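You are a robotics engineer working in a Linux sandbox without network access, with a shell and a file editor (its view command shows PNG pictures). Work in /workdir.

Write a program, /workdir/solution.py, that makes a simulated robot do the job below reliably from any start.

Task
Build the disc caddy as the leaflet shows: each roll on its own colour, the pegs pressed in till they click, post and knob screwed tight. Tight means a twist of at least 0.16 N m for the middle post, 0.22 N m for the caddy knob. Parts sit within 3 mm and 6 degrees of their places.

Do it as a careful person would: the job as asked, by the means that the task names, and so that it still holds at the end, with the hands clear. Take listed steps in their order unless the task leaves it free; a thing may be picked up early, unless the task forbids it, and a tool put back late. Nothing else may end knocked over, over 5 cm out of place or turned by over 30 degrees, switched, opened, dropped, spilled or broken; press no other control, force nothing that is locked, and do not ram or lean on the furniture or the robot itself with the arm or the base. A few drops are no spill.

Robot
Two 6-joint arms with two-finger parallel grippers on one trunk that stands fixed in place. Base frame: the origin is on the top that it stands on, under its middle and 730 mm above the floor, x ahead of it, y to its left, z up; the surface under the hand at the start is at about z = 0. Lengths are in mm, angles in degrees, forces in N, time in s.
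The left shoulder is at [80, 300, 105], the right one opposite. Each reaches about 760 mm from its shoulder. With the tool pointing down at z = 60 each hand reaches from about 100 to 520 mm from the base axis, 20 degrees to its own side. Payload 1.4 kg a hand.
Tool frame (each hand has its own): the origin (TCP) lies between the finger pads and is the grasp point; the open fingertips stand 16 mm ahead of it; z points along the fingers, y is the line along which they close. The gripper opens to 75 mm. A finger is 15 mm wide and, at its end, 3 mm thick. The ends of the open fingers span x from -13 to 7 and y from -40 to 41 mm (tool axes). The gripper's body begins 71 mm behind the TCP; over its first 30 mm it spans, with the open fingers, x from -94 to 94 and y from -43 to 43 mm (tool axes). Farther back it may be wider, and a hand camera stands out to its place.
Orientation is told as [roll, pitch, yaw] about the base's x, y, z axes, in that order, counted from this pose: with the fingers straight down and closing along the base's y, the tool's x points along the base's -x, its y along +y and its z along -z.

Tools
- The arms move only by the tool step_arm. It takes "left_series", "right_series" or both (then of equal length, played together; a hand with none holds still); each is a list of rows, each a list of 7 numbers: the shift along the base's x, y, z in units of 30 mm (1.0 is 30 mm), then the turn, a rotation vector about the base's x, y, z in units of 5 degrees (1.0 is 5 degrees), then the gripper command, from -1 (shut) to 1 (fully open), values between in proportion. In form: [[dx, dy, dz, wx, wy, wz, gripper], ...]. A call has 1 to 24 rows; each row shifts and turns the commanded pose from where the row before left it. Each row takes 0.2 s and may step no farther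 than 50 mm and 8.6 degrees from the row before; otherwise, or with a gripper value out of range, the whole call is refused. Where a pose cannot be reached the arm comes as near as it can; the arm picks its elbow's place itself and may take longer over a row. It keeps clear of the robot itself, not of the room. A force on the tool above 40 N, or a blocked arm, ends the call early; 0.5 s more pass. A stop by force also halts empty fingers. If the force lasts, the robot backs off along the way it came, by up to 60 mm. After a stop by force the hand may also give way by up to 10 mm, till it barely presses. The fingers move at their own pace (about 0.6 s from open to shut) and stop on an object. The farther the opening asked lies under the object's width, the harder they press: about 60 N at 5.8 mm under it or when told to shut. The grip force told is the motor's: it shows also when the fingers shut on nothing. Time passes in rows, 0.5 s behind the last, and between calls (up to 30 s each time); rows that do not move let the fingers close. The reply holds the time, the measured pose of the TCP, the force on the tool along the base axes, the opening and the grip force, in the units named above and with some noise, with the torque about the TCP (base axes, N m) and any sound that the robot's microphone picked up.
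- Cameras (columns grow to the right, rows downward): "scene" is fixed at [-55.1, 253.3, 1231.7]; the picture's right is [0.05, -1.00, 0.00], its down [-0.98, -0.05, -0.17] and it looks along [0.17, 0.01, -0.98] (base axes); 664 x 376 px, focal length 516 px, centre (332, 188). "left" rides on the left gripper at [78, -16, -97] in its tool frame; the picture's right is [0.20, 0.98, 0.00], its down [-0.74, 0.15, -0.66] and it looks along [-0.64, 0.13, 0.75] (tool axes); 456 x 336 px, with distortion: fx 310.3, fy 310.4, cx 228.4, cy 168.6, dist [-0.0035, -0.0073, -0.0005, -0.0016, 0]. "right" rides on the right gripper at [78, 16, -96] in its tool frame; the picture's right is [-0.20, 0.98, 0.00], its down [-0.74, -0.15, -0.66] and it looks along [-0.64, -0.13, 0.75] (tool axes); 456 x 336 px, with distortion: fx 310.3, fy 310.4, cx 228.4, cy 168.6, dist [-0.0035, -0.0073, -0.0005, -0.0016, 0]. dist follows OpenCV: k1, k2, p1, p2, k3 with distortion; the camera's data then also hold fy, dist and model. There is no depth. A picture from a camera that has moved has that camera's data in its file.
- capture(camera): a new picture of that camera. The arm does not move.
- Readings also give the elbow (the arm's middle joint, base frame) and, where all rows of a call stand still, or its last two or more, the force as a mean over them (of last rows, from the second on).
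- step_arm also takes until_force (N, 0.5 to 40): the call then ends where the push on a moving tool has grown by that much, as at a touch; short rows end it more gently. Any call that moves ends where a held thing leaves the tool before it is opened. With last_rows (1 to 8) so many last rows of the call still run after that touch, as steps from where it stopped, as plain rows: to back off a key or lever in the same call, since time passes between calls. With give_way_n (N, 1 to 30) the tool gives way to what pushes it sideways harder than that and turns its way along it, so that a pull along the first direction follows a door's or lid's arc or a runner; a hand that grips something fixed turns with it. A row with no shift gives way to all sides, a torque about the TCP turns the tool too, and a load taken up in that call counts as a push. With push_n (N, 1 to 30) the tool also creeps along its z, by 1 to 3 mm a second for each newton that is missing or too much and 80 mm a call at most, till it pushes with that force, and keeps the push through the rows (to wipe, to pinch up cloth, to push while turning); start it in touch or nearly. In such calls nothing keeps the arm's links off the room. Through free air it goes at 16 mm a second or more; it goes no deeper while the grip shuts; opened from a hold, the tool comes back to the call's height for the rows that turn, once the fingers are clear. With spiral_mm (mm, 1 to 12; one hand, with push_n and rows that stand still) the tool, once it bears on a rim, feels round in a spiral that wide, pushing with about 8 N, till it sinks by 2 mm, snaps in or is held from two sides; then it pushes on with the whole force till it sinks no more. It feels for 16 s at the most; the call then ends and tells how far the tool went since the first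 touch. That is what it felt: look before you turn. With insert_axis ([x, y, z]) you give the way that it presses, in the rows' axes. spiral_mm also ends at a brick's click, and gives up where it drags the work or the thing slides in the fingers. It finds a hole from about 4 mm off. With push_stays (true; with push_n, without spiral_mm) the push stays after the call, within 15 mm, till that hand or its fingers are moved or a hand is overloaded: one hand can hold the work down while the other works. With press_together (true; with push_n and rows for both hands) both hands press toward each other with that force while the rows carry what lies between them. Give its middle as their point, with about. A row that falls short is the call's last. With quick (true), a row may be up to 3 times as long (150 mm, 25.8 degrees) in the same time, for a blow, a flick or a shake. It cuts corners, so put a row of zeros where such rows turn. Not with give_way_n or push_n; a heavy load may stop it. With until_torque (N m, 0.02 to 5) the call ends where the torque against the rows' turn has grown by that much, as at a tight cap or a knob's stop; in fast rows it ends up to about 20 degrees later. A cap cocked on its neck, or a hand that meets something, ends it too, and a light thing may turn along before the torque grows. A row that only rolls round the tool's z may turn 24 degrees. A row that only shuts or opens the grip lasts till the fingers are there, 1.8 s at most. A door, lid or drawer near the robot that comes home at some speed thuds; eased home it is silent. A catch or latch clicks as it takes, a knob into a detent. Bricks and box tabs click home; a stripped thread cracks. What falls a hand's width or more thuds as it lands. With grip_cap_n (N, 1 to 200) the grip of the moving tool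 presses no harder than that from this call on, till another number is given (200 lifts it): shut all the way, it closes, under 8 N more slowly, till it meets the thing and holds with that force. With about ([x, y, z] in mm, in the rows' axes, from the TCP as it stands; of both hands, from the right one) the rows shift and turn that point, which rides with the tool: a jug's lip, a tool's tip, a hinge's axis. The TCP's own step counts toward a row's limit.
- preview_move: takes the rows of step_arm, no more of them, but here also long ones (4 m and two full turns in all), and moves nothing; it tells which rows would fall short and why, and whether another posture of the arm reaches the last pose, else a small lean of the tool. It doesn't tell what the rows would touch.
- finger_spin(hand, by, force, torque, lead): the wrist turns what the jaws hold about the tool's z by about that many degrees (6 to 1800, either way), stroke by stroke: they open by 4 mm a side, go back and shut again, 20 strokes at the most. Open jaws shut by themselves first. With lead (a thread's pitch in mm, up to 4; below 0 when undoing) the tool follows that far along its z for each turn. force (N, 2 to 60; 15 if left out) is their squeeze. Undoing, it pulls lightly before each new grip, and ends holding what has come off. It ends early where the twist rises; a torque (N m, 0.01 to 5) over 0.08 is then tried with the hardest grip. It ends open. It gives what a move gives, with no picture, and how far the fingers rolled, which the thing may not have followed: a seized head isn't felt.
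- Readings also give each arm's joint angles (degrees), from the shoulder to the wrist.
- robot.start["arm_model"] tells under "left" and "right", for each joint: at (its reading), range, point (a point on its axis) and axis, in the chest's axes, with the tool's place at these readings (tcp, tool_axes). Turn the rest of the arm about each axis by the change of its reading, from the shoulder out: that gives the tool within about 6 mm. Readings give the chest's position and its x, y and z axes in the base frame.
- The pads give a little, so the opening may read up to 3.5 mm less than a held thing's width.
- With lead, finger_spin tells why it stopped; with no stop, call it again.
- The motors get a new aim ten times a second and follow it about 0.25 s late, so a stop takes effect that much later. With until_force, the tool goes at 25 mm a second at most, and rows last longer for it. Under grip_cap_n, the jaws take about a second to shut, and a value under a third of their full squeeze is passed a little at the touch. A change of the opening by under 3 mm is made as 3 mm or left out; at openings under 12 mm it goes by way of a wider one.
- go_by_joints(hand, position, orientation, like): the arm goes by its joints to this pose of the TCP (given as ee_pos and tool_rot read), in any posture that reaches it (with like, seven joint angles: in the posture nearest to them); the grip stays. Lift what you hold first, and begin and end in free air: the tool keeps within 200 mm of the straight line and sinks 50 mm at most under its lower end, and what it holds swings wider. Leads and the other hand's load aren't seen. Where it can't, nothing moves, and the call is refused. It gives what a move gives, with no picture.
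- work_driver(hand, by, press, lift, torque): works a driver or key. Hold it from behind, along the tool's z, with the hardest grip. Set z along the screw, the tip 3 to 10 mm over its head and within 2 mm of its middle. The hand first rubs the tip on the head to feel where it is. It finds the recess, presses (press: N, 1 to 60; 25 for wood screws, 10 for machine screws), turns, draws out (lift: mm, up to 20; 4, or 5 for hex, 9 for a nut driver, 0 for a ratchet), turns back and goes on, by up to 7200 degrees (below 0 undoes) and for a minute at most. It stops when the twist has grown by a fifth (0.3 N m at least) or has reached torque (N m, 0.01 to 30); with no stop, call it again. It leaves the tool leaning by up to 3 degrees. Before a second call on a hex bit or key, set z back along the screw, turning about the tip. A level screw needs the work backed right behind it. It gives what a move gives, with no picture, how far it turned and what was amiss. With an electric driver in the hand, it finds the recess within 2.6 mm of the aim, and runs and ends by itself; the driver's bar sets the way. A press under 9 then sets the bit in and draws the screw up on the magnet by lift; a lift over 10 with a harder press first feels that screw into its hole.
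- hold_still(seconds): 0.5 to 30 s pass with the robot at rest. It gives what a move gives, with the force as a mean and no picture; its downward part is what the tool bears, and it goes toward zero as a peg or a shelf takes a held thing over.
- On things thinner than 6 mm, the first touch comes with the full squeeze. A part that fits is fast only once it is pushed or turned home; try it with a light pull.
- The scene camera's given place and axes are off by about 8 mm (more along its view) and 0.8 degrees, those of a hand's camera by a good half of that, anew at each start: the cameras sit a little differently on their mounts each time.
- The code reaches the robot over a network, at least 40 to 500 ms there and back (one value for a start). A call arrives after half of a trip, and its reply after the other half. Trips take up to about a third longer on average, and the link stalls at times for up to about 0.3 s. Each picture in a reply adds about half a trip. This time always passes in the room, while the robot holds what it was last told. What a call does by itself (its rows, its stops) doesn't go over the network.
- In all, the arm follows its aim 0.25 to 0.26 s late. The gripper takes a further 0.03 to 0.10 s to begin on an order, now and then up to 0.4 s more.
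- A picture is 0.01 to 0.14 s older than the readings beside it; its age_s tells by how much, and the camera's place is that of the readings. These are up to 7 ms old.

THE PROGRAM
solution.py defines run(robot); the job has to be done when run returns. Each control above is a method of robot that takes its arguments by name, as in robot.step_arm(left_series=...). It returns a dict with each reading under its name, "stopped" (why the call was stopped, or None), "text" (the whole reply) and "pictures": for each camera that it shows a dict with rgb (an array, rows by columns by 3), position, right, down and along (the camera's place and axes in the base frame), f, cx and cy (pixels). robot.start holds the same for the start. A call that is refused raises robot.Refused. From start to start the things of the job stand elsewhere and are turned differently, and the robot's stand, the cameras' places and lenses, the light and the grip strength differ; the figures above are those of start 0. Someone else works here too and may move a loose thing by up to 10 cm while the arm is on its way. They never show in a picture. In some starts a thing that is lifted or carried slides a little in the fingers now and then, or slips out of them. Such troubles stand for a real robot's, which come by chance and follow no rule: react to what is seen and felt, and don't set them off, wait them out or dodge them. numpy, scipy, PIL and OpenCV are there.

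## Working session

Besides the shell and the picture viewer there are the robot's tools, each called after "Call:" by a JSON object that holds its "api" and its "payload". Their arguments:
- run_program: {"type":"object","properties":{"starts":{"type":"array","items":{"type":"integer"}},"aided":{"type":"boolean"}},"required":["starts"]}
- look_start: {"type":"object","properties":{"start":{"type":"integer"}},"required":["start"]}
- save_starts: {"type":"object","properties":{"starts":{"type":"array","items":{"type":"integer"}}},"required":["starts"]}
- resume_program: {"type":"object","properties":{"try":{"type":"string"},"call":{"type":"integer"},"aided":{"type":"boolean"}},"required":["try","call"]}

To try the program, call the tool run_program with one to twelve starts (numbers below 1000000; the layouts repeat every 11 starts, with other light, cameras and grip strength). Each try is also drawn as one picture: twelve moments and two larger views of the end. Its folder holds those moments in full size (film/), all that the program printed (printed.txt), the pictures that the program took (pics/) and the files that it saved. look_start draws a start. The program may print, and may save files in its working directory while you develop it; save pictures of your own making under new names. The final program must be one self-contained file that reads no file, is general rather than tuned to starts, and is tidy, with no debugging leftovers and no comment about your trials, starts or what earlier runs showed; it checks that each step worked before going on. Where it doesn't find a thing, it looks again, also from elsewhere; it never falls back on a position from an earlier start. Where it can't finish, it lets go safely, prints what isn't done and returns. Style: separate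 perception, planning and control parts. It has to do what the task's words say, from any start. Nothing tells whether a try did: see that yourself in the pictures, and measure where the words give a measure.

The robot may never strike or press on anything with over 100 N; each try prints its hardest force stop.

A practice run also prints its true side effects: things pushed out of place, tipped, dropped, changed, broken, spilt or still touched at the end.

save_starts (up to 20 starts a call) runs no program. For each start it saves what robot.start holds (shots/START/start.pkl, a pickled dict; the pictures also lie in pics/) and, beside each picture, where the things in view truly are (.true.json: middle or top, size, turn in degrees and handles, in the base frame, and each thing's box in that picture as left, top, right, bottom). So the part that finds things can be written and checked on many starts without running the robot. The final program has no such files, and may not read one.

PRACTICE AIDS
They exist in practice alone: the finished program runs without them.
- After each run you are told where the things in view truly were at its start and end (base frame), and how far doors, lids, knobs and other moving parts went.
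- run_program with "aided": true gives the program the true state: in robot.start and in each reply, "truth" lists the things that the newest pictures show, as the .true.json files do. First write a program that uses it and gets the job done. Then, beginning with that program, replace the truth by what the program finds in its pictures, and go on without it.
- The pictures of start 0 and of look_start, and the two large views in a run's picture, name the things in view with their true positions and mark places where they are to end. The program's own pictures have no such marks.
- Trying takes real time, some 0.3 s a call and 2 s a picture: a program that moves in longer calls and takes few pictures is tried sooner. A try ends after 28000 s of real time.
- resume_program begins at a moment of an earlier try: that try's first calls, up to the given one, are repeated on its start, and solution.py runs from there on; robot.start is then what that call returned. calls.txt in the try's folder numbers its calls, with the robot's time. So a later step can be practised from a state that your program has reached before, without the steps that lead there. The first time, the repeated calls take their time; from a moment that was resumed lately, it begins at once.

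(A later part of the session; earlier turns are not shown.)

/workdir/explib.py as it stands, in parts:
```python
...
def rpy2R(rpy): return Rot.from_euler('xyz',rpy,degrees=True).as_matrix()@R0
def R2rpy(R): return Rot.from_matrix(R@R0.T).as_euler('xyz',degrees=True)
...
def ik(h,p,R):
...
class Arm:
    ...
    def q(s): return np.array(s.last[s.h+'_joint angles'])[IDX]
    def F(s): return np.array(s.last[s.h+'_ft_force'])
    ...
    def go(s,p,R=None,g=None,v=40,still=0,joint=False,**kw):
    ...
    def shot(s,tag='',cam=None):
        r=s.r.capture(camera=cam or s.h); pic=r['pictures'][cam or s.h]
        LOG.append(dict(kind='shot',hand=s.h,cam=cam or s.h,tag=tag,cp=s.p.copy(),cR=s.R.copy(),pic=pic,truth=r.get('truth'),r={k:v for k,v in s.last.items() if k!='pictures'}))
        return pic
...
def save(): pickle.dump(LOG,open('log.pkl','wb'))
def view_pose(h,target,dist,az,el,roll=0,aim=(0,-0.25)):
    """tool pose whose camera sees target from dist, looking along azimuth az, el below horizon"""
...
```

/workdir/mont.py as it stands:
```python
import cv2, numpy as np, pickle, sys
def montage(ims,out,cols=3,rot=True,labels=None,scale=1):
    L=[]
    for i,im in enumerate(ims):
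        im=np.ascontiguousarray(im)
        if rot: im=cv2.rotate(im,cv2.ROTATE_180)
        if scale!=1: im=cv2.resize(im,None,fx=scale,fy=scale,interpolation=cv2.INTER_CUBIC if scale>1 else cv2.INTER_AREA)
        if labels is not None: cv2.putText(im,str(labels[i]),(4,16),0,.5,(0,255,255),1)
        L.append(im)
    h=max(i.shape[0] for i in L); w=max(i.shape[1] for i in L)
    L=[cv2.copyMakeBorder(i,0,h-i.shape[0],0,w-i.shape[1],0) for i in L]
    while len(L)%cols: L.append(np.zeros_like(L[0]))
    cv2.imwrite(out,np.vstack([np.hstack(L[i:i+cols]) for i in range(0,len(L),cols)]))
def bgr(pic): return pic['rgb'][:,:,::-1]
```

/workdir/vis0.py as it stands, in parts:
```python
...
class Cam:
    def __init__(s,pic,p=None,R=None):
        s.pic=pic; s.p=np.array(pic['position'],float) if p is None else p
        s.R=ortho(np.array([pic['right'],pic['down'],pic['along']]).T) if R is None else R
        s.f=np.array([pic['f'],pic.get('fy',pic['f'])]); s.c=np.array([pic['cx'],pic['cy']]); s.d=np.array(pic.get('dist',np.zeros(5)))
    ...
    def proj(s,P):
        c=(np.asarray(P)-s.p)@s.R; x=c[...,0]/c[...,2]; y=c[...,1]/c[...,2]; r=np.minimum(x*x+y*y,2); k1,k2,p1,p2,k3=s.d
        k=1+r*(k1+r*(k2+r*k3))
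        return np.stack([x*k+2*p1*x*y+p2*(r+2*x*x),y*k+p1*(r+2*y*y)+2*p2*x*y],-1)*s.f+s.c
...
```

Call:
{"api": "run_program", "payload": {"starts": [8], "aided": true}}

```text
start 8: the program ran to its end; ended at 77 s after 75 calls; force stops 0; side effects: none; picture: runs/005_start8/film.png
truly, at the start (base frame, mm): caddy base middle [283.0, 153.0, 18.0], turned -83.0 degrees; disc roll middle [295.0, -97.0, 24.0], turned 89.0 degrees; disc roll middle [106.0, 83.0, 24.0], turned 96.0 degrees; disc roll middle [264.0, -15.0, 24.0], turned 115.0 degrees; disc roll middle [159.0, -103.0, 24.0], turned 69.0 degrees; disc roll middle [368.0, -12.0, 24.0], turned 88.0 degrees; caddy lid middle [419.0, 441.0, 13.0], turned 86.0 degrees; brass collar middle [385.0, -79.0, 8.0], turned 109.0 degrees; guide peg middle [146.0, 507.0, 48.0], turned 112.0 degrees; guide peg middle [161.0, 470.0, 48.0], turned 112.0 degrees; guide peg middle [207.0, 359.0, 48.0], turned 112.0 degrees; guide peg middle [190.0, 525.0, 48.0], turned 112.0 degrees; guide peg middle [205.0, 488.0, 48.0], turned 112.0 degrees; guide peg middle [251.0, 377.0, 48.0], turned 112.0 degrees; middle post middle [316.0, -195.0, 72.0], turned 84.0 degrees; caddy knob middle [261.0, -208.0, 19.0], turned 105.0 degrees
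truly, at the end (base frame, mm): caddy base middle [283.0, 153.0, 18.0], turned -83.0 degrees; disc roll middle [295.0, -97.0, 24.0], turned 89.0 degrees; disc roll middle [106.0, 83.0, 24.0], turned 96.0 degrees; disc roll middle [264.0, -15.0, 24.0], turned 115.0 degrees; disc roll middle [159.0, -103.0, 24.0], turned 69.0 degrees; disc roll middle [368.0, -12.0, 24.0], turned 88.0 degrees; caddy lid middle [419.0, 441.0, 13.0], turned 86.0 degrees; brass collar middle [385.0, -79.0, 8.0], turned 109.0 degrees; guide peg middle [146.0, 507.0, 48.0], turned 112.0 degrees; guide peg middle [161.0, 470.0, 48.0], turned 112.0 degrees; guide peg middle [207.0, 359.0, 48.0], turned 112.0 degrees; guide peg middle [190.0, 525.0, 48.0], turned 112.0 degrees; guide peg middle [236.0, 414.0, 48.0], turned 112.0 degrees; guide peg middle [251.0, 377.0, 48.0], turned 112.0 degrees; middle post middle [316.0, -195.0, 72.0], turned 84.0 degrees; caddy knob middle [261.0, -208.0, 19.0], turned 105.0 degrees
s [325.9 190.5  37.1] err [ 0.8 -0.3  2.1] dq [ 0.1  -0.12 -0.29  0.31  0.2   0.  ] F [ 2.2 -1.3  1. ] T [ 0.01  0.04 -0.03] op 0.0 34.4
press pos [326.  190.7  37. ] err [ 0.9 -0.1  4.5] dq [ 0.1  -0.31 -0.65  0.76  0.2   0.  ] F [ 1.4 -1.4  3.1] T [0.01 0.01 0.01] op 0.0 34.1
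press pos [326.  190.4  36.8] err [ 0.9 -0.4  6.8] dq [ 0.1  -0.49 -1.01  1.3   0.2   0.  ] F [ 2.5 -0.4  6.1] T [ 0.03  0.05 -0.01] op 0.0 34.4
press pos [326.1 190.6  36.7] err [ 1.  -0.2  9.2] dq [ 0.1  -0.69 -1.26  1.85  0.2   0.  ] F [ 2.8 -1.9  7.2] T [0.02 0.01 0.  ] op 0.0 34.4
press pos [326.  190.4  36.6] err [ 0.9 -0.4 11.6] dq [ 0.1  -0.88 -1.61  2.3   0.2   0.  ] F [ 3.9 -2.4  8.7] T [0.   0.05 0.04] op 0.0 34.0
press pos [325.6 190.   36.8] err [ 0.5 -0.8 14.3] dq [ 0.2  -1.19 -1.86  2.64  0.2   0.  ] F [ 3.6 -2.6  9.5] T [-0.01  0.03  0.  ] op 0.0 34.4
press pos [325.7 190.2  36.6] err [ 0.6 -0.6 16.6] dq [ 0.2  -1.59 -1.99  3.09  0.2   0.  ] F [ 4.  -2.5 11. ] T [-0.03  0.01  0.03] op 0.0 34.4
press pos [325.6 190.   36.5] err [ 0.5 -0.8 19. ] dq [ 0.2  -1.81 -2.33  3.53  0.2   0.  ] F [ 3.1 -1.9 13.2] T [ 0.    0.01 -0.03] op 0.0 34.3
press pos [325.5 189.9  36.3] err [ 0.4 -0.9 21.3] dq [ 0.2  -2.12 -2.45  3.88  0.2   0.  ] F [ 3.9 -2.2 14.6] T [-0.03  0.05 -0.02] op 0.0 34.5
up pos [324.5 191.2  62.3] err [-0.6  0.4 -2.7] dq [ 0.1   0.38  0.2  -0.08  0.2   0.  ] F [ 0.6 -0.7 -2.3] T [ 0.02 -0.06  0.  ] op 0.0 34.1
  ! stopped in row 1 (left hand): the force on the tool changed by as much as was asked; the commanded pose now lies on the row's line, as far along as the tool got ["stopped in row 1 (left hand): the force on the tool changed by as much as was asked; the commanded pose now lies on the row's line, as far along as the tool got"]
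touch pos [324.3 191.1  60.9] err [-0.8  0.3 45.9] dq [ 0.1  -2.92 -7.05 10.48  0.2   0.  ] F [-0.6  1.  -0.5] T [ 0.03 -0.02  0.02] op 0.0 34.8
push10 pos [326.5 190.4  36.8] err [  2.2  -0.7 -24.1] dq [ 0.09  1.55  3.67 -5.63  0.2  -0.01] F [ 1.4 -1.6  5.9] T [ 0.04 -0.04  0.02] op 0.0 34.9
push20 pos [326.2 190.4  35.6] err [  1.9  -0.7 -25.3] dq [ 0.09  1.15  4.37 -6.43  0.2  -0.01] F [ 4.1 -1.6 18.7] T [0.09 0.16 0.01] op 0.0 34.2
push30 pos [324.2 191.   33.7] err [ -0.1  -0.1 -27.2] dq [ 0.19  0.75  5.37 -7.23  0.2  -0.01] F [ 1.5 -0.3 28.5] T [ 0.15  0.25 -0.01] op 0.0 34.1
up pos [321.7 191.9  40.5] err [ -2.6   0.8 -70.4] dq [  0.19   2.3   13.44 -15.74   0.2   -0.01] F [-3.4  1.   0.2] T [ 0.03  0.01 -0.04] op 0.0 34.2
```

```bash
cd /workdir; python3 - <<'EOF'
from mont import *
L=pickle.load(open('runs/005_start8/log.pkl','rb'))
S=[l for l in L if l['kind']=='shot']
print([s['tag'] for s in S])
P=[s for s in S if s['tag']=='post']; F=[s for s in S if s['tag']=='fing']; Q=[s for s in S if s['tag'] in('press','push')]
montage([bgr(s['pic']) for s in P+[F[2],F[4],F[5],F[12],Q[1],Q[-1]]],'tmp/a.png',labels=range(12))
print([s['r'][s['hand']+'_opening'] for s in F])
EOF
```

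```text
['fing', 'fing', 'fing', 'fing', 'fing', 'fing', 'fing', 'post', 'post', 'post', 'post', 'press', 'press', 'press', 'press', 'press', 'press', 'press', 'press', 'press', 'press', 'press', 'press', 'push', 'push', 'push', 'fing', 'fing', 'fing', 'fing', 'fing', 'fing', 'fing']
[74.9, 60.1, 44.9, 30.0, 14.8, 0.0, 74.5, 74.9, 60.1, 44.9, 30.0, 14.8, 0.0, 74.9]
```

View /workdir/tmp/a.png

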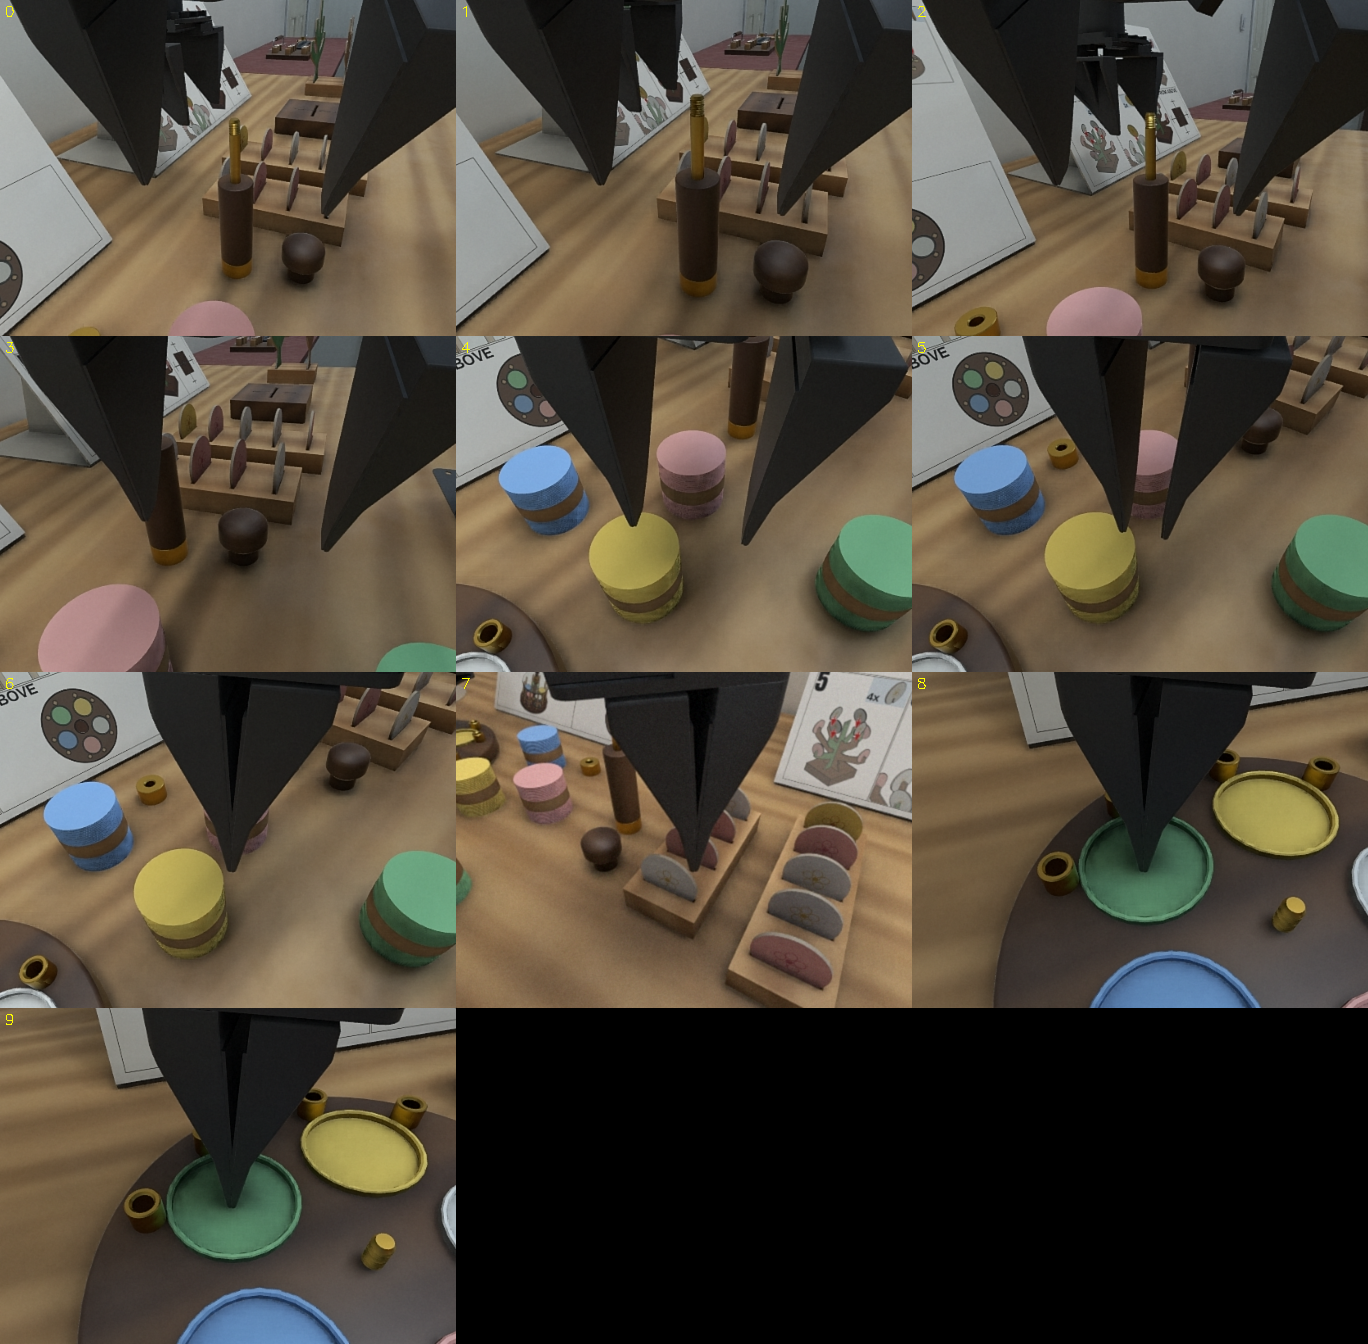

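```bash
cd /workdir; grep -E "^(above|touch|  !)" runs/005_start8/printed.txt | cut -c1-170 | head -4; cat > e3.py <<'EOF'
def run(robot):
    a=Arm(robot,'left'); b=Arm(robot,'right')
    a.go([350,296,140],[0,-5,0]); 
    a.go([260,120,150],[0,0,-40],joint=True)
    # right camera level, looking along +y
    p,R=view_pose('right',[270,120,190],330,12,85,aim=(0,-.2)); print(p,R2rpy(R),ik('right',p,R))
    b.go([380,-296,160],[0,-10,0],joint=True)
    b.go(p,R,joint=True,g=-1,still=3)
    for yaw,g in((0,1),(0,-1),(-90,-1),(-90,1),(-130,1),(60,1)):
        a.go([260,120,150],[0,0,yaw],joint=True,g=g,still=4); b.shot('hand')
    a.go([260,200,150],[0,0,0],joint=True)
    a.go([360,300,150],[0,0,0],joint=True)
    save()
EOF
cat explib.py e3.py > solution.py; python3 -c "
from explib import *
p,R=view_pose('right',[270,120,190],330,85,12,aim=(0,-.2)); print(p,R2rpy(R),ik('right',p,R))"; sed -i 's/330,12,85/330,85,12/' e3.py;  cat explib.py e3.py > solution.py
```

```text
above pos [327.2 190.2  60.9] err [2.2 0.2 0.9] dq [-0.03 -0.02 -0.29 -0.19  0.2  -0.13] F [-0.6 -1.1  1.8] T [ 0.01 -0.01  0.04] op 0.0 33.9
  ! stopped in row 1 (left hand): the force on the tool changed by as much as was asked; the commanded pose now lies on the row's line, as far along as the tool got ["sto
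touch pos [325.1 190.8  37.5] err [ 0.1  0.8 12.5] dq [-0.03 -1.03 -1.75  2.68  0.2  -0.13] F [-1.4  0.6  0. ] T [0.01 0.04 0.07] op 0.0 34.5
  ! stopped in row 1 (left hand): the force on the tool changed by as much as was asked; the commanded pose now lies on the row's line, as far along as the tool got ["sto
[252.84 -77.41 254.  ] [-12.59 -46.93 101.99] [ 36.17 -17.18  97.74  63.07  55.86 -48.82]
```

Call:
{"api": "run_program", "payload": {"starts": [8], "aided": true}}

```text
start 8: the program ran to its end; ended at 33 s after 19 calls; force stops 0; side effects: none; picture: runs/006_start8/film.png
truly, at the start (base frame, mm): caddy base middle [283.0, 153.0, 18.0], turned -83.0 degrees; disc roll middle [295.0, -97.0, 24.0], turned 89.0 degrees; disc roll middle [106.0, 83.0, 24.0], turned 96.0 degrees; disc roll middle [264.0, -15.0, 24.0], turned 115.0 degrees; disc roll middle [159.0, -103.0, 24.0], turned 69.0 degrees; disc roll middle [368.0, -12.0, 24.0], turned 88.0 degrees; caddy lid middle [419.0, 441.0, 13.0], turned 86.0 degrees; brass collar middle [385.0, -79.0, 8.0], turned 109.0 degrees; guide peg middle [146.0, 507.0, 48.0], turned 112.0 degrees; guide peg middle [161.0, 470.0, 48.0], turned 112.0 degrees; guide peg middle [207.0, 359.0, 48.0], turned 112.0 degrees; guide peg middle [190.0, 525.0, 48.0], turned 112.0 degrees; guide peg middle [205.0, 488.0, 48.0], turned 112.0 degrees; guide peg middle [251.0, 377.0, 48.0], turned 112.0 degrees; middle post middle [316.0, -195.0, 72.0], turned 84.0 degrees; caddy knob middle [261.0, -208.0, 19.0], turned 105.0 degrees
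truly, at the end (base frame, mm): caddy base middle [283.0, 153.0, 18.0], turned -83.0 degrees; disc roll middle [295.0, -97.0, 24.0], turned 89.0 degrees; disc roll middle [106.0, 83.0, 24.0], turned 96.0 degrees; disc roll middle [264.0, -15.0, 24.0], turned 115.0 degrees; disc roll middle [159.0, -103.0, 24.0], turned 69.0 degrees; disc roll middle [368.0, -12.0, 24.0], turned 88.0 degrees; caddy lid middle [419.0, 441.0, 13.0], turned 86.0 degrees; brass collar middle [385.0, -79.0, 8.0], turned 109.0 degrees; guide peg middle [146.0, 507.0, 48.0], turned 112.0 degrees; guide peg middle [161.0, 470.0, 48.0], turned 112.0 degrees; guide peg middle [176.0, 433.0, 48.0], turned 112.0 degrees; guide peg middle [192.0, 396.0, 48.0], turned 112.0 degrees; guide peg middle [207.0, 359.0, 48.0], turned 112.0 degrees; guide peg middle [190.0, 525.0, 48.0], turned 112.0 degrees; guide peg middle [205.0, 488.0, 48.0], turned 112.0 degrees; guide peg middle [221.0, 451.0, 48.0], turned 112.0 degrees
[252.84 -77.41 254.  ] [-12.59 -46.93 101.99] [ 36.17 -17.18  97.74  63.07  55.86 -48.82]
```

```bash
cd /workdir; python3 - <<'EOF'
from mont import *
from explib import *
from vis0 import *
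L=pickle.load(open('runs/006_start8/log.pkl','rb'))
S=[l for l in L if l['kind']=='shot']
out=[];prev=None
for i,l in enumerate(L):
    if l['kind']=='move': prev=l
    else:
        r=prev['r']; p=np.array(r['left_ee_pos']); R=rpy2R(r['left_tool_rot']); c=Cam(l['pic'])
        im=np.clip((bgr(l['pic'])/255.)**.6*255,0,255).astype(np.uint8).copy()
        for z in range(20,-181,-20):
          for ax,col in((0,(0,0,255)),(1,(0,255,0))):
            for t in range(-100,101,20):
                v=np.array([0,0,z],float); v[ax]=t
                if abs((R[:,ax])@c.R[:,2])<.6: cv2.circle(im,tuple(np.round(c.proj(p+R@v)).astype(int)),0 if t else 1,col if t>=0 else (255,255,0),-1)
        out.append(im)
montage(out[:4],'tmp/a.png',cols=2,scale=1.7)
EOF
```

```text
(no output)
```

View /workdir/tmp/a.png

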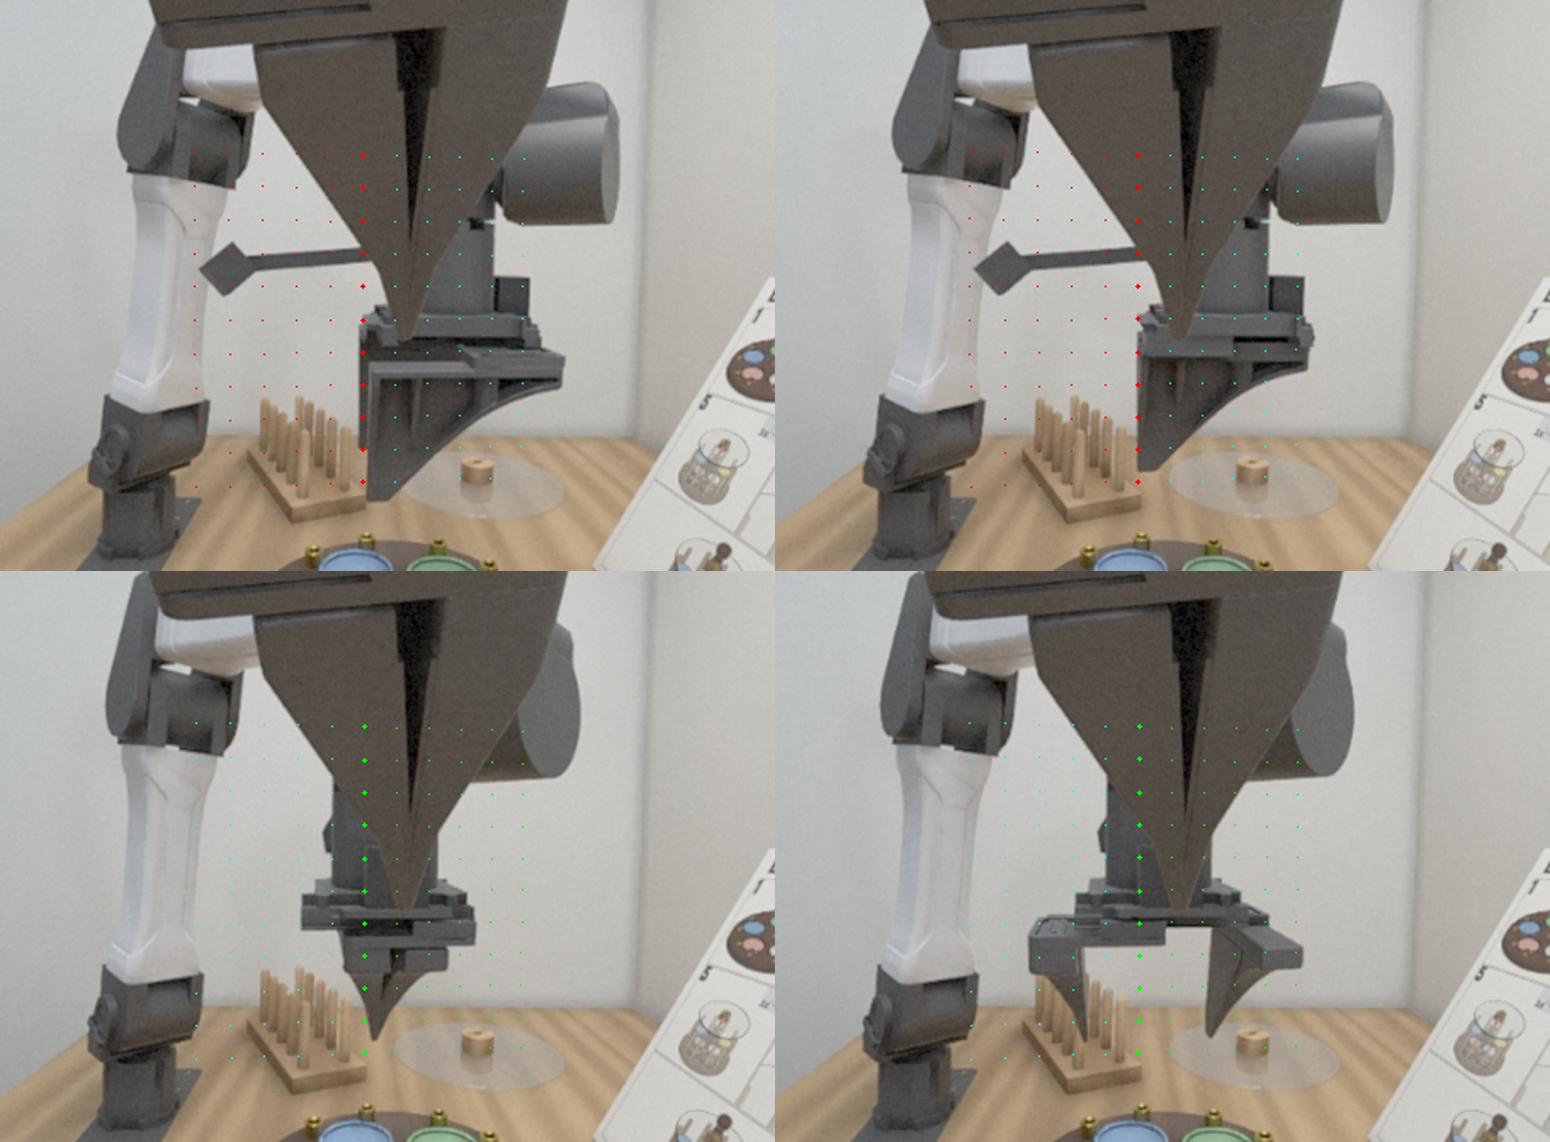

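```bash
mkdir -p /workdir/src; cd /workdir; cat > src/10_geometry.py <<'EOF'
# ======================================================================================
# Geometry and kinematics (mm, degrees; a pose is a 4 x 4 matrix)
# ======================================================================================

UP = np.array([0.0, 0.0, 1.0])
TOOL_DOWN = np.diag([-1.0, 1.0, -1.0])
JOINT_RANGE = np.array([[-148, 173], [-88, 118], [2, 175], [-88, 88], [2, 178], [-118, 118]], float)
UPPER_ARM, FOREARM, WRIST = 264.0, np.array([245.0, 0.0, 60.0]), 74.0
WRIST_TO_TCP = np.array([-44.05, 0.0, -166.3])


def rot_x(angle):
    c, s = math.cos(math.radians(angle)), math.sin(math.radians(angle))
    return np.array([[1, 0, 0], [0, c, -s], [0, s, c]])


def rot_y(angle):
    c, s = math.cos(math.radians(angle)), math.sin(math.radians(angle))
    return np.array([[c, 0, s], [0, 1, 0], [-s, 0, c]])


def rot_z(angle):
    c, s = math.cos(math.radians(angle)), math.sin(math.radians(angle))
    return np.array([[c, -s, 0], [s, c, 0], [0, 0, 1]])


def turn(rotvec):
    return cv2.Rodrigues(np.radians(np.asarray(rotvec, float)))[0]


def turn_vector(rotation):
    return Rotation.from_matrix(rotation).as_rotvec(degrees=True)


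def pose_of(position=(0, 0, 0), rotation=None):
    pose = np.eye(4)
    pose[:3, 3] = position
    if rotation is not None:
        pose[:3, :3] = rotation
    return pose


def inverse(pose):
    return pose_of(-pose[:3, :3].T @ pose[:3, 3], pose[:3, :3].T)


def carry(pose, points):
    return np.asarray(points, float) @ pose[:3, :3].T + pose[:3, 3]


def shifted(pose, shift):
    return pose_of(pose[:3, 3] + shift, pose[:3, :3])


def raised(pose, height):
    return shifted(pose, height * UP)


def nudged(pose, step):
    """The pose shifted by step[:3] and turned about its own origin by step[3:]."""
    return pose_of(pose[:3, 3] + step[:3], turn(step[3:]) @ pose[:3, :3])


def difference(pose, origin):
    """The step for which nudged(origin, step) is pose."""
    return np.r_[pose[:3, 3] - origin[:3, 3], turn_vector(pose[:3, :3] @ origin[:3, :3].T)]


def swung(pose, centre, rotation):
    """The pose turned about a point."""
    return pose_of(centre + rotation @ (pose[:3, 3] - centre), rotation @ pose[:3, :3])


def length(vector):
    return float(np.linalg.norm(vector))


def unit(vectors):
    vectors = np.asarray(vectors, float)
    return vectors / np.maximum(np.linalg.norm(vectors, axis=-1, keepdims=True), 1e-9)


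def heading(vector):
    return math.degrees(math.atan2(vector[1], vector[0]))


def polar(radius, angle):
    return radius * rot_z(angle)[:, 0]


def lean_of(pose):
    """The angle between the z axis of a pose and the vertical."""
    return math.degrees(math.acos(np.clip(pose[2, 2], -1, 1)))


def tool_pose(position, yaw, pitch=0.0):
    """A tool that closes level, faces along yaw, and whose fingers point ahead by pitch."""
    return pose_of(position, rot_z(yaw) @ rot_y(-pitch) @ TOOL_DOWN)


class Chain:
    """The nominal kinematics of one arm."""

    def __init__(self, side):
        self.sign = 1.0 if side == "left" else -1.0
        self.foot = np.array([60.0, 300.0 * self.sign, 105.0])

    def frames(self, q):
        """The tool pose, a point on each joint's axis, and the axes."""
        s = self.sign
        r1 = rot_z(-s * q[0])
        r4 = r1 @ rot_y(q[1] + q[2] + q[3] - 180)
        r5 = r4 @ rot_x(s * (q[4] - 90))
        r6 = r5 @ rot_z(s * q[5])
        shoulder = self.foot + 20 * r1[:, 0]
        elbow = shoulder + r1 @ rot_y(q[1])[:, 2] * UPPER_ARM
        wrist = elbow + r1 @ rot_y(q[1] + q[2] - 90) @ FOREARM
        hub = wrist - WRIST * r4[:, 2]
        points = np.array([self.foot, shoulder, elbow, wrist, hub, hub])
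        axes = np.array([-s * UP, r1[:, 1], r1[:, 1], r1[:, 1], s * r4[:, 0], s * r5[:, 2]])
        return pose_of(hub + r6 @ WRIST_TO_TCP, r6 @ TOOL_DOWN), points, axes

    def forward(self, q):
        return self.frames(q)[0]

    def inverse(self, pose):
        """The joint angles for a tool pose (limits not checked), or None if it is too far."""
        r6 = pose[:3, :3] @ TOOL_DOWN
        hub = pose[:3, 3] - r6 @ WRIST_TO_TCP - self.foot
        swing = heading(hub)
        m = rot_z(-swing) @ r6
        pitch = math.degrees(math.atan2(m[0, 2], m[2, 2]))
        roll = -math.degrees(math.asin(np.clip(m[1, 2], -1, 1)))
        spin = math.degrees(math.atan2(m[1, 0], m[1, 1]))
        out, _, up = rot_z(-swing) @ hub + WRIST * rot_y(pitch)[:, 2] - [20, 0, 0]
        fore = length(FOREARM)
        cosine = (out ** 2 + up ** 2 - UPPER_ARM ** 2 - fore ** 2) / (2 * UPPER_ARM * fore)
        if abs(cosine) > 1:
            return None
        bend = math.acos(cosine)
        q2 = math.degrees(math.atan2(out, up) - math.atan2(fore * math.sin(bend), UPPER_ARM + fore * cosine))
        q3 = math.degrees(bend + math.atan2(FOREARM[2], FOREARM[0]))
        s = self.sign
        return np.array([-s * swing, q2, q3, pitch + 180 - q2 - q3, 90 + s * roll, s * spin])

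    def jacobian(self, q):
        """The tool's shift (mm) and turn (degrees) for one degree of each joint."""
        pose, points, axes = self.frames(q)
        return np.vstack([np.radians(np.cross(axes, pose[:3, 3] - points)).T, axes.T])

    def weight_torques(self, q):
        """Roughly what the arm's own weight asks of each joint, in N m."""
        pose, points, axes = self.frames(q)
        torques = np.zeros(6)
        masses = [(1.4, (points[1] + points[2]) / 2, 2), (1.0, (points[2] + points[3]) / 2, 3),
                  (0.4, points[3], 3), (0.4, points[4], 4), (0.9, carry(pose, [-30, 0, -95]), 6)]
        for mass, centre, count in masses:
            lever = centre - points[:count]
            torques[:count] += 0.00981 * mass * (axes[:count, 1] * lever[:, 0] - axes[:count, 0] * lever[:, 1])
        return torques


def joint_margin(q):
    """How far the joints are from their ends and the elbow from being stretched, in degrees."""
    if q is None:
        return -90.0
    return float(min((q - JOINT_RANGE[:, 0]).min(), (JOINT_RANGE[:, 1] - q).min(), (q[2] - 30) / 2))


EOF
cat > src/00_head.py <<'EOF'
"""Build the disc caddy: post, five rolls, ten pegs, lid, collar, knob."""

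import itertools
import math
from dataclasses import dataclass, field

import cv2
import numpy as np
from scipy.optimize import least_squares
from scipy.spatial.transform import Rotation


EOF
cat > src/30_vision.py <<'EOF'
# ======================================================================================
# Perception: pictures, and fitting the outlines of known shapes to them
# ======================================================================================

def sample(image, pixels):
    """Bilinear look-up of an image at an array of (column, row) pairs."""
    flat = np.asarray(pixels, np.float32).reshape(-1, 2)
    count = len(flat)
    grid = np.pad(flat, ((0, -count % 512 + 512 * (count == 0)), (0, 0))).reshape(-1, 512, 2)
    values = cv2.remap(image, grid, None, cv2.INTER_LINEAR, borderMode=cv2.BORDER_REPLICATE)
    return values.reshape(-1, *image.shape[2:])[:count].reshape(np.shape(pixels)[:-1] + image.shape[2:])


def told_camera_pose(picture):
    u, _, vt = np.linalg.svd(np.array([picture["right"], picture["down"], picture["along"]]).T)
    return pose_of(picture["position"], u @ vt)


class View:
    """A picture with its camera's lens and pose, and a mask of the pixels that the hand hides."""

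    def __init__(self, picture, pose=None):
        self.rgb = np.asarray(picture["rgb"], np.float32)
        self.pose = told_camera_pose(picture) if pose is None else pose
        self.focal = np.array([picture["f"], picture.get("fy", picture["f"])], float)
        self.centre = np.array([picture["cx"], picture["cy"]], float)
        self.distortion = np.asarray(picture.get("dist", np.zeros(5)), float)
        self.hidden = np.zeros(self.rgb.shape[:2], np.uint8)
        self.tool = None

    @property
    def eye(self):
        return self.pose[:3, 3]

    def local(self, points):
        return (points - self.eye) @ self.pose[:3, :3]

    def project(self, points):
        local = self.local(points)
        depth = np.maximum(local[..., 2], 1.0)
        x, y = np.clip(local[..., 0] / depth, -20, 20), np.clip(local[..., 1] / depth, -20, 20)
        k1, k2, p1, p2, k3 = self.distortion
        r2 = np.minimum(x * x + y * y, 1.5)
        k = 1 + r2 * (k1 + r2 * (k2 + r2 * k3))
        bent = np.stack([x * k + 2 * p1 * x * y + p2 * (r2 + 2 * x * x),
                         y * k + 2 * p2 * x * y + p1 * (r2 + 2 * y * y)], -1)
        return bent * self.focal + self.centre

    def shows(self, pixels, border=3):
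        """Which pixels lie in the picture and are not hidden by the hand."""
        rows, columns = self.hidden.shape
        u, v = pixels[..., 0], pixels[..., 1]
        inside = (u >= border) & (u < columns - border) & (v >= border) & (v < rows - border)
        free = self.hidden[np.clip(v, 0, rows - 1).astype(int), np.clip(u, 0, columns - 1).astype(int)] == 0
        return inside & free

    def pixel_rates(self, points, normals):
        """By how many pixels each point moves along its normal for a millimetre along each axis."""
        local = self.local(points)
        scaled = normals * self.focal / local[:, 2:]
        along = -(scaled * local[:, :2]).sum(1) / local[:, 2]
        return np.c_[scaled, along] @ self.pose[:3, :3].T


def outline(view, shape, pose, others=(), spacing=3.0):
    """The visible points of a shape's outlines: place, pixel, outward normal, expected contrast."""
    found = []
    for index, piece in enumerate(shape.pieces):
        world = carry(pose, piece.points)
        ahead = view.local(world)[:, 2] > 8
        if ahead.sum() < 3:
            continue
        own, pixels = piece.points[ahead], view.project(world[ahead])
        ring = cv2.convexHull(pixels.astype(np.float32), returnPoints=False).ravel()
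        ring = np.r_[ring, ring[0]]
        edges = np.diff(pixels[ring], axis=0)
        run = np.r_[0, np.cumsum(np.linalg.norm(edges, axis=1) + 1e-9)]
        count = int(np.clip(run[-1] / spacing, 8, 400))
        stops = (np.arange(count) + 0.5) * run[-1] / count
        k = np.searchsorted(run, stops) - 1
        share = ((stops - run[k]) / (run[k + 1] - run[k]))[:, None]
        points = own[ring[k]] * (1 - share) + own[ring[k + 1]] * share
        keep = (points[:, 2] >= piece.span[0]) & (points[:, 2] <= piece.span[1])
        normals = unit(edges[k][:, ::-1] * [1, -1])
        found.append(np.c_[points, normals, np.tile(piece.contrast, (count, 1)), np.full(count, index)][keep])
    table = np.vstack(found) if found else np.zeros((0, 9))
    points = carry(pose, table[:, :3])
    pixels = view.project(points)
    keep = view.shows(pixels)
    keep[keep] = ~shape.blocks(pose, points[keep], view.eye, -0.4)
    for other in others:
        keep[keep] = ~other.shape.blocks(other.pose, points[keep], view.eye, 1.5)
    return Outline(points[keep], pixels[keep], table[keep, 3:5], table[keep, 5:8], table[keep, 8].astype(int))


@dataclass
class Outline:
    points: np.ndarray
    pixels: np.ndarray
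    normals: np.ndarray
    contrast: np.ndarray
    piece: np.ndarray


def edge_strength(steps, contrast):
    """The size of colour steps along the expected contrast, or in any colour where none is expected."""
    contrast = contrast.reshape(len(contrast), *[1] * (steps.ndim - 2), 3)
    return np.where(contrast.any(-1), (steps * contrast).sum(-1), np.linalg.norm(steps, axis=-1))


def nearest_edges(view, line, reach):
    """For each outline point, the distance in pixels to the picture's edge, and that edge's strength."""
    offsets = np.arange(-reach - 1.5, reach + 1.51, 0.5)
    across = line.pixels[:, None] + line.normals[:, None] * offsets[:, None]
    along = (line.normals[:, ::-1] * [1, -1])[:, None]
    profile = sum(sample(view.rgb, across + k * along) for k in (-1.5, -0.5, 0.5, 1.5)) / 4
    steps = (profile[:, 4:] - profile[:, :-4] + profile[:, 3:-1] - profile[:, 1:-3]) / 2
    strength, offsets = edge_strength(steps, line.contrast), offsets[2:-2]
    before, middle, after = strength[:, :-2], strength[:, 1:-1], strength[:, 2:]
    peaks = np.where((middle >= before) & (middle >= after) & (middle > 0), middle, 0)
    best = np.argmax(peaks * np.exp(-0.7 * (offsets[1:-1] / reach) ** 2), axis=1)
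    pick = np.arange(len(best)), best
    bend = np.minimum(before[pick] - 2 * middle[pick] + after[pick], -1e-6)
    return offsets[1:-1][best] + 0.25 * (before[pick] - after[pick]) / bend, peaks[pick]


@dataclass
class Fit:
    """A fitted pose, what the picture alone tells about it, and how much of the outline agrees."""
    pose: np.ndarray
    information: np.ndarray
    support: float
    count: int


def fit_pose(view, shape, pose, spread, others=(), reaches=(6, 4, 3, 2, 2), axes=None, start=None):
    """Fit a shape's pose to the picture's edges. spread is the doubt about pose along and about axes."""
    basis = np.kron(np.eye(2), np.eye(3) if axes is None else axes)
    prior = basis @ np.diag(np.asarray(spread, float) ** -2.0) @ basis.T
    fit = Fit(pose if start is None else start, np.zeros((6, 6)), 0.0, 0)
    for reach in reaches:
        line = outline(view, shape, fit.pose, others)
        if len(line.points) < 8:
            return Fit(pose, np.zeros((6, 6)), 0.0, 0)
        gap, strength = nearest_edges(view, line, reach)
        rates = view.pixel_rates(line.points, line.normals)
        rates = np.c_[rates, np.radians(np.cross(line.points - fit.pose[:3, 3], rates))]
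        trust = EDGE_TRUST * np.clip((strength - FAINT_EDGE / 2) / (3 * FAINT_EDGE), 0, 1)
        drift, step = difference(fit.pose, pose), np.zeros(6)
        for tolerance in (reach / 2, reach / 3, reach / 4, reach / 4):
            weight = trust / (1 + ((gap - rates @ step) / tolerance) ** 2)
            information = rates.T @ (rates * weight[:, None])
            step = np.linalg.solve(information + prior, rates.T @ (weight * gap) - prior @ drift)
        agrees = (abs(gap - rates @ step) < 1.0) & (strength > FAINT_EDGE)
        fit = Fit(nudged(fit.pose, step), information, float(agrees.mean()), int(agrees.sum()))
    return fit


EDGE_TRUST = 1.0
FAINT_EDGE = 4.0


@dataclass
class Piece:
    """A convex set of points whose outline shows as an edge, between the heights of span."""
    points: np.ndarray
    contrast: tuple = (0.0, 0.0, 0.0)
    span: tuple = (-np.inf, np.inf)


def turned_piece(profile, centre=(0, 0), **keywords):
    """A body of revolution from (radius, height) pairs."""
    count = int(12 * math.sqrt(max(radius for radius, _ in profile)))
    angles = np.arange(count) * 2 * np.pi / count
    rings = [np.c_[centre[0] + r * np.cos(angles), centre[1] + r * np.sin(angles), np.full(count, z)]
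             for r, z in profile]
    return Piece(np.vstack(rings), **keywords)


@dataclass
class Shape:
    """Outline pieces, and cylinders (x, y, radius, bottom, top) that stand for the solid."""
    pieces: list
    cylinders: list = field(default_factory=list)

    def blocks(self, pose, points, eye, grow):
        """Which points this shape hides from the eye."""
        back = inverse(pose)
        start = carry(back, points)
        ray = carry(back, eye) - start
        rise = np.where(abs(ray[:, 2]) < 1e-6, 1e-6, ray[:, 2])
        flat = np.maximum((ray[:, :2] ** 2).sum(1), 1e-9)
        hidden = np.zeros(len(points), bool)
        for x, y, radius, bottom, top in self.cylinders:
            ends = (np.array([[bottom + 0.3], [top + min(grow, 0.5)]]) - start[:, 2]) / rise
            first, last = np.maximum(ends.min(0), 0), np.minimum(ends.max(0), 1)
            offset = start[:, :2] - [x, y]
            nearest = np.clip(-(offset * ray[:, :2]).sum(1) / flat, first, last)
            distance = np.linalg.norm(offset + nearest[:, None] * ray[:, :2], axis=1)
            hidden |= (last > first) & (distance < radius + grow)
        return hidden


EOF
cat > dev.py <<'EOF'
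import glob, pickle, sys, json
for f in sorted(glob.glob('/workdir/src/*.py')): exec(compile(open(f).read(),f,'exec'))
from mont import montage, bgr
np.set_printoptions(precision=2,suppress=True,linewidth=170)
def draw(view,items,scale=2,crop=None,gain=1):
    im=cv2.resize(np.clip(view.rgb[:,:,::-1]*gain,0,255).astype(np.uint8),None,fx=scale,fy=scale,interpolation=cv2.INTER_CUBIC)
    for k,it in enumerate(items):
        px=it if isinstance(it,np.ndarray) else outline(view,it[0],it[1],spacing=max(1.5,6/scale)).pixels
        for u in px: cv2.circle(im,tuple(np.round((u+.5)*scale-.5).astype(int)),0 if scale<3 else 1,[(0,0,255),(0,255,0),(255,255,0),(255,0,255)][k%4],-1)
    if crop is not None:
        c,w,h=crop; c=(np.array(c)*scale).astype(int); im=cv2.copyMakeBorder(im,h,h,w,w,0)[max(c[1]+h//2,0):,max(c[0]+w//2,0):][:h,:w]
    return im
EOF
python3 - <<'EOF'
exec(open('/workdir/dev.py').read())
L=pickle.load(open('runs/005_start8/log.pkl','rb'))
S=[l for l in L if l['kind']=='shot']
F=[s for s in S if s['tag']=='fing']; P=[s for s in S if s['tag']=='post']
out=[draw(View(F[0]['pic']),[],4,((310,190),440,440),2),draw(View(F[0]['pic']),[],4,((120,160),440,440),2),draw(View(F[4]['pic']),[],4,((225,170),440,440),2)]
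out+=[draw(View(P[1]['pic']),[],5,((215,75),440,440),1.6),draw(View(P[1]['pic']),[],5,((215,200),440,440),1.6),draw(View(P[3]['pic']),[],5,((213,135),440,440),1.8)]
montage(out,'tmp/a.png')
EOF
```

```text
(no output)
```

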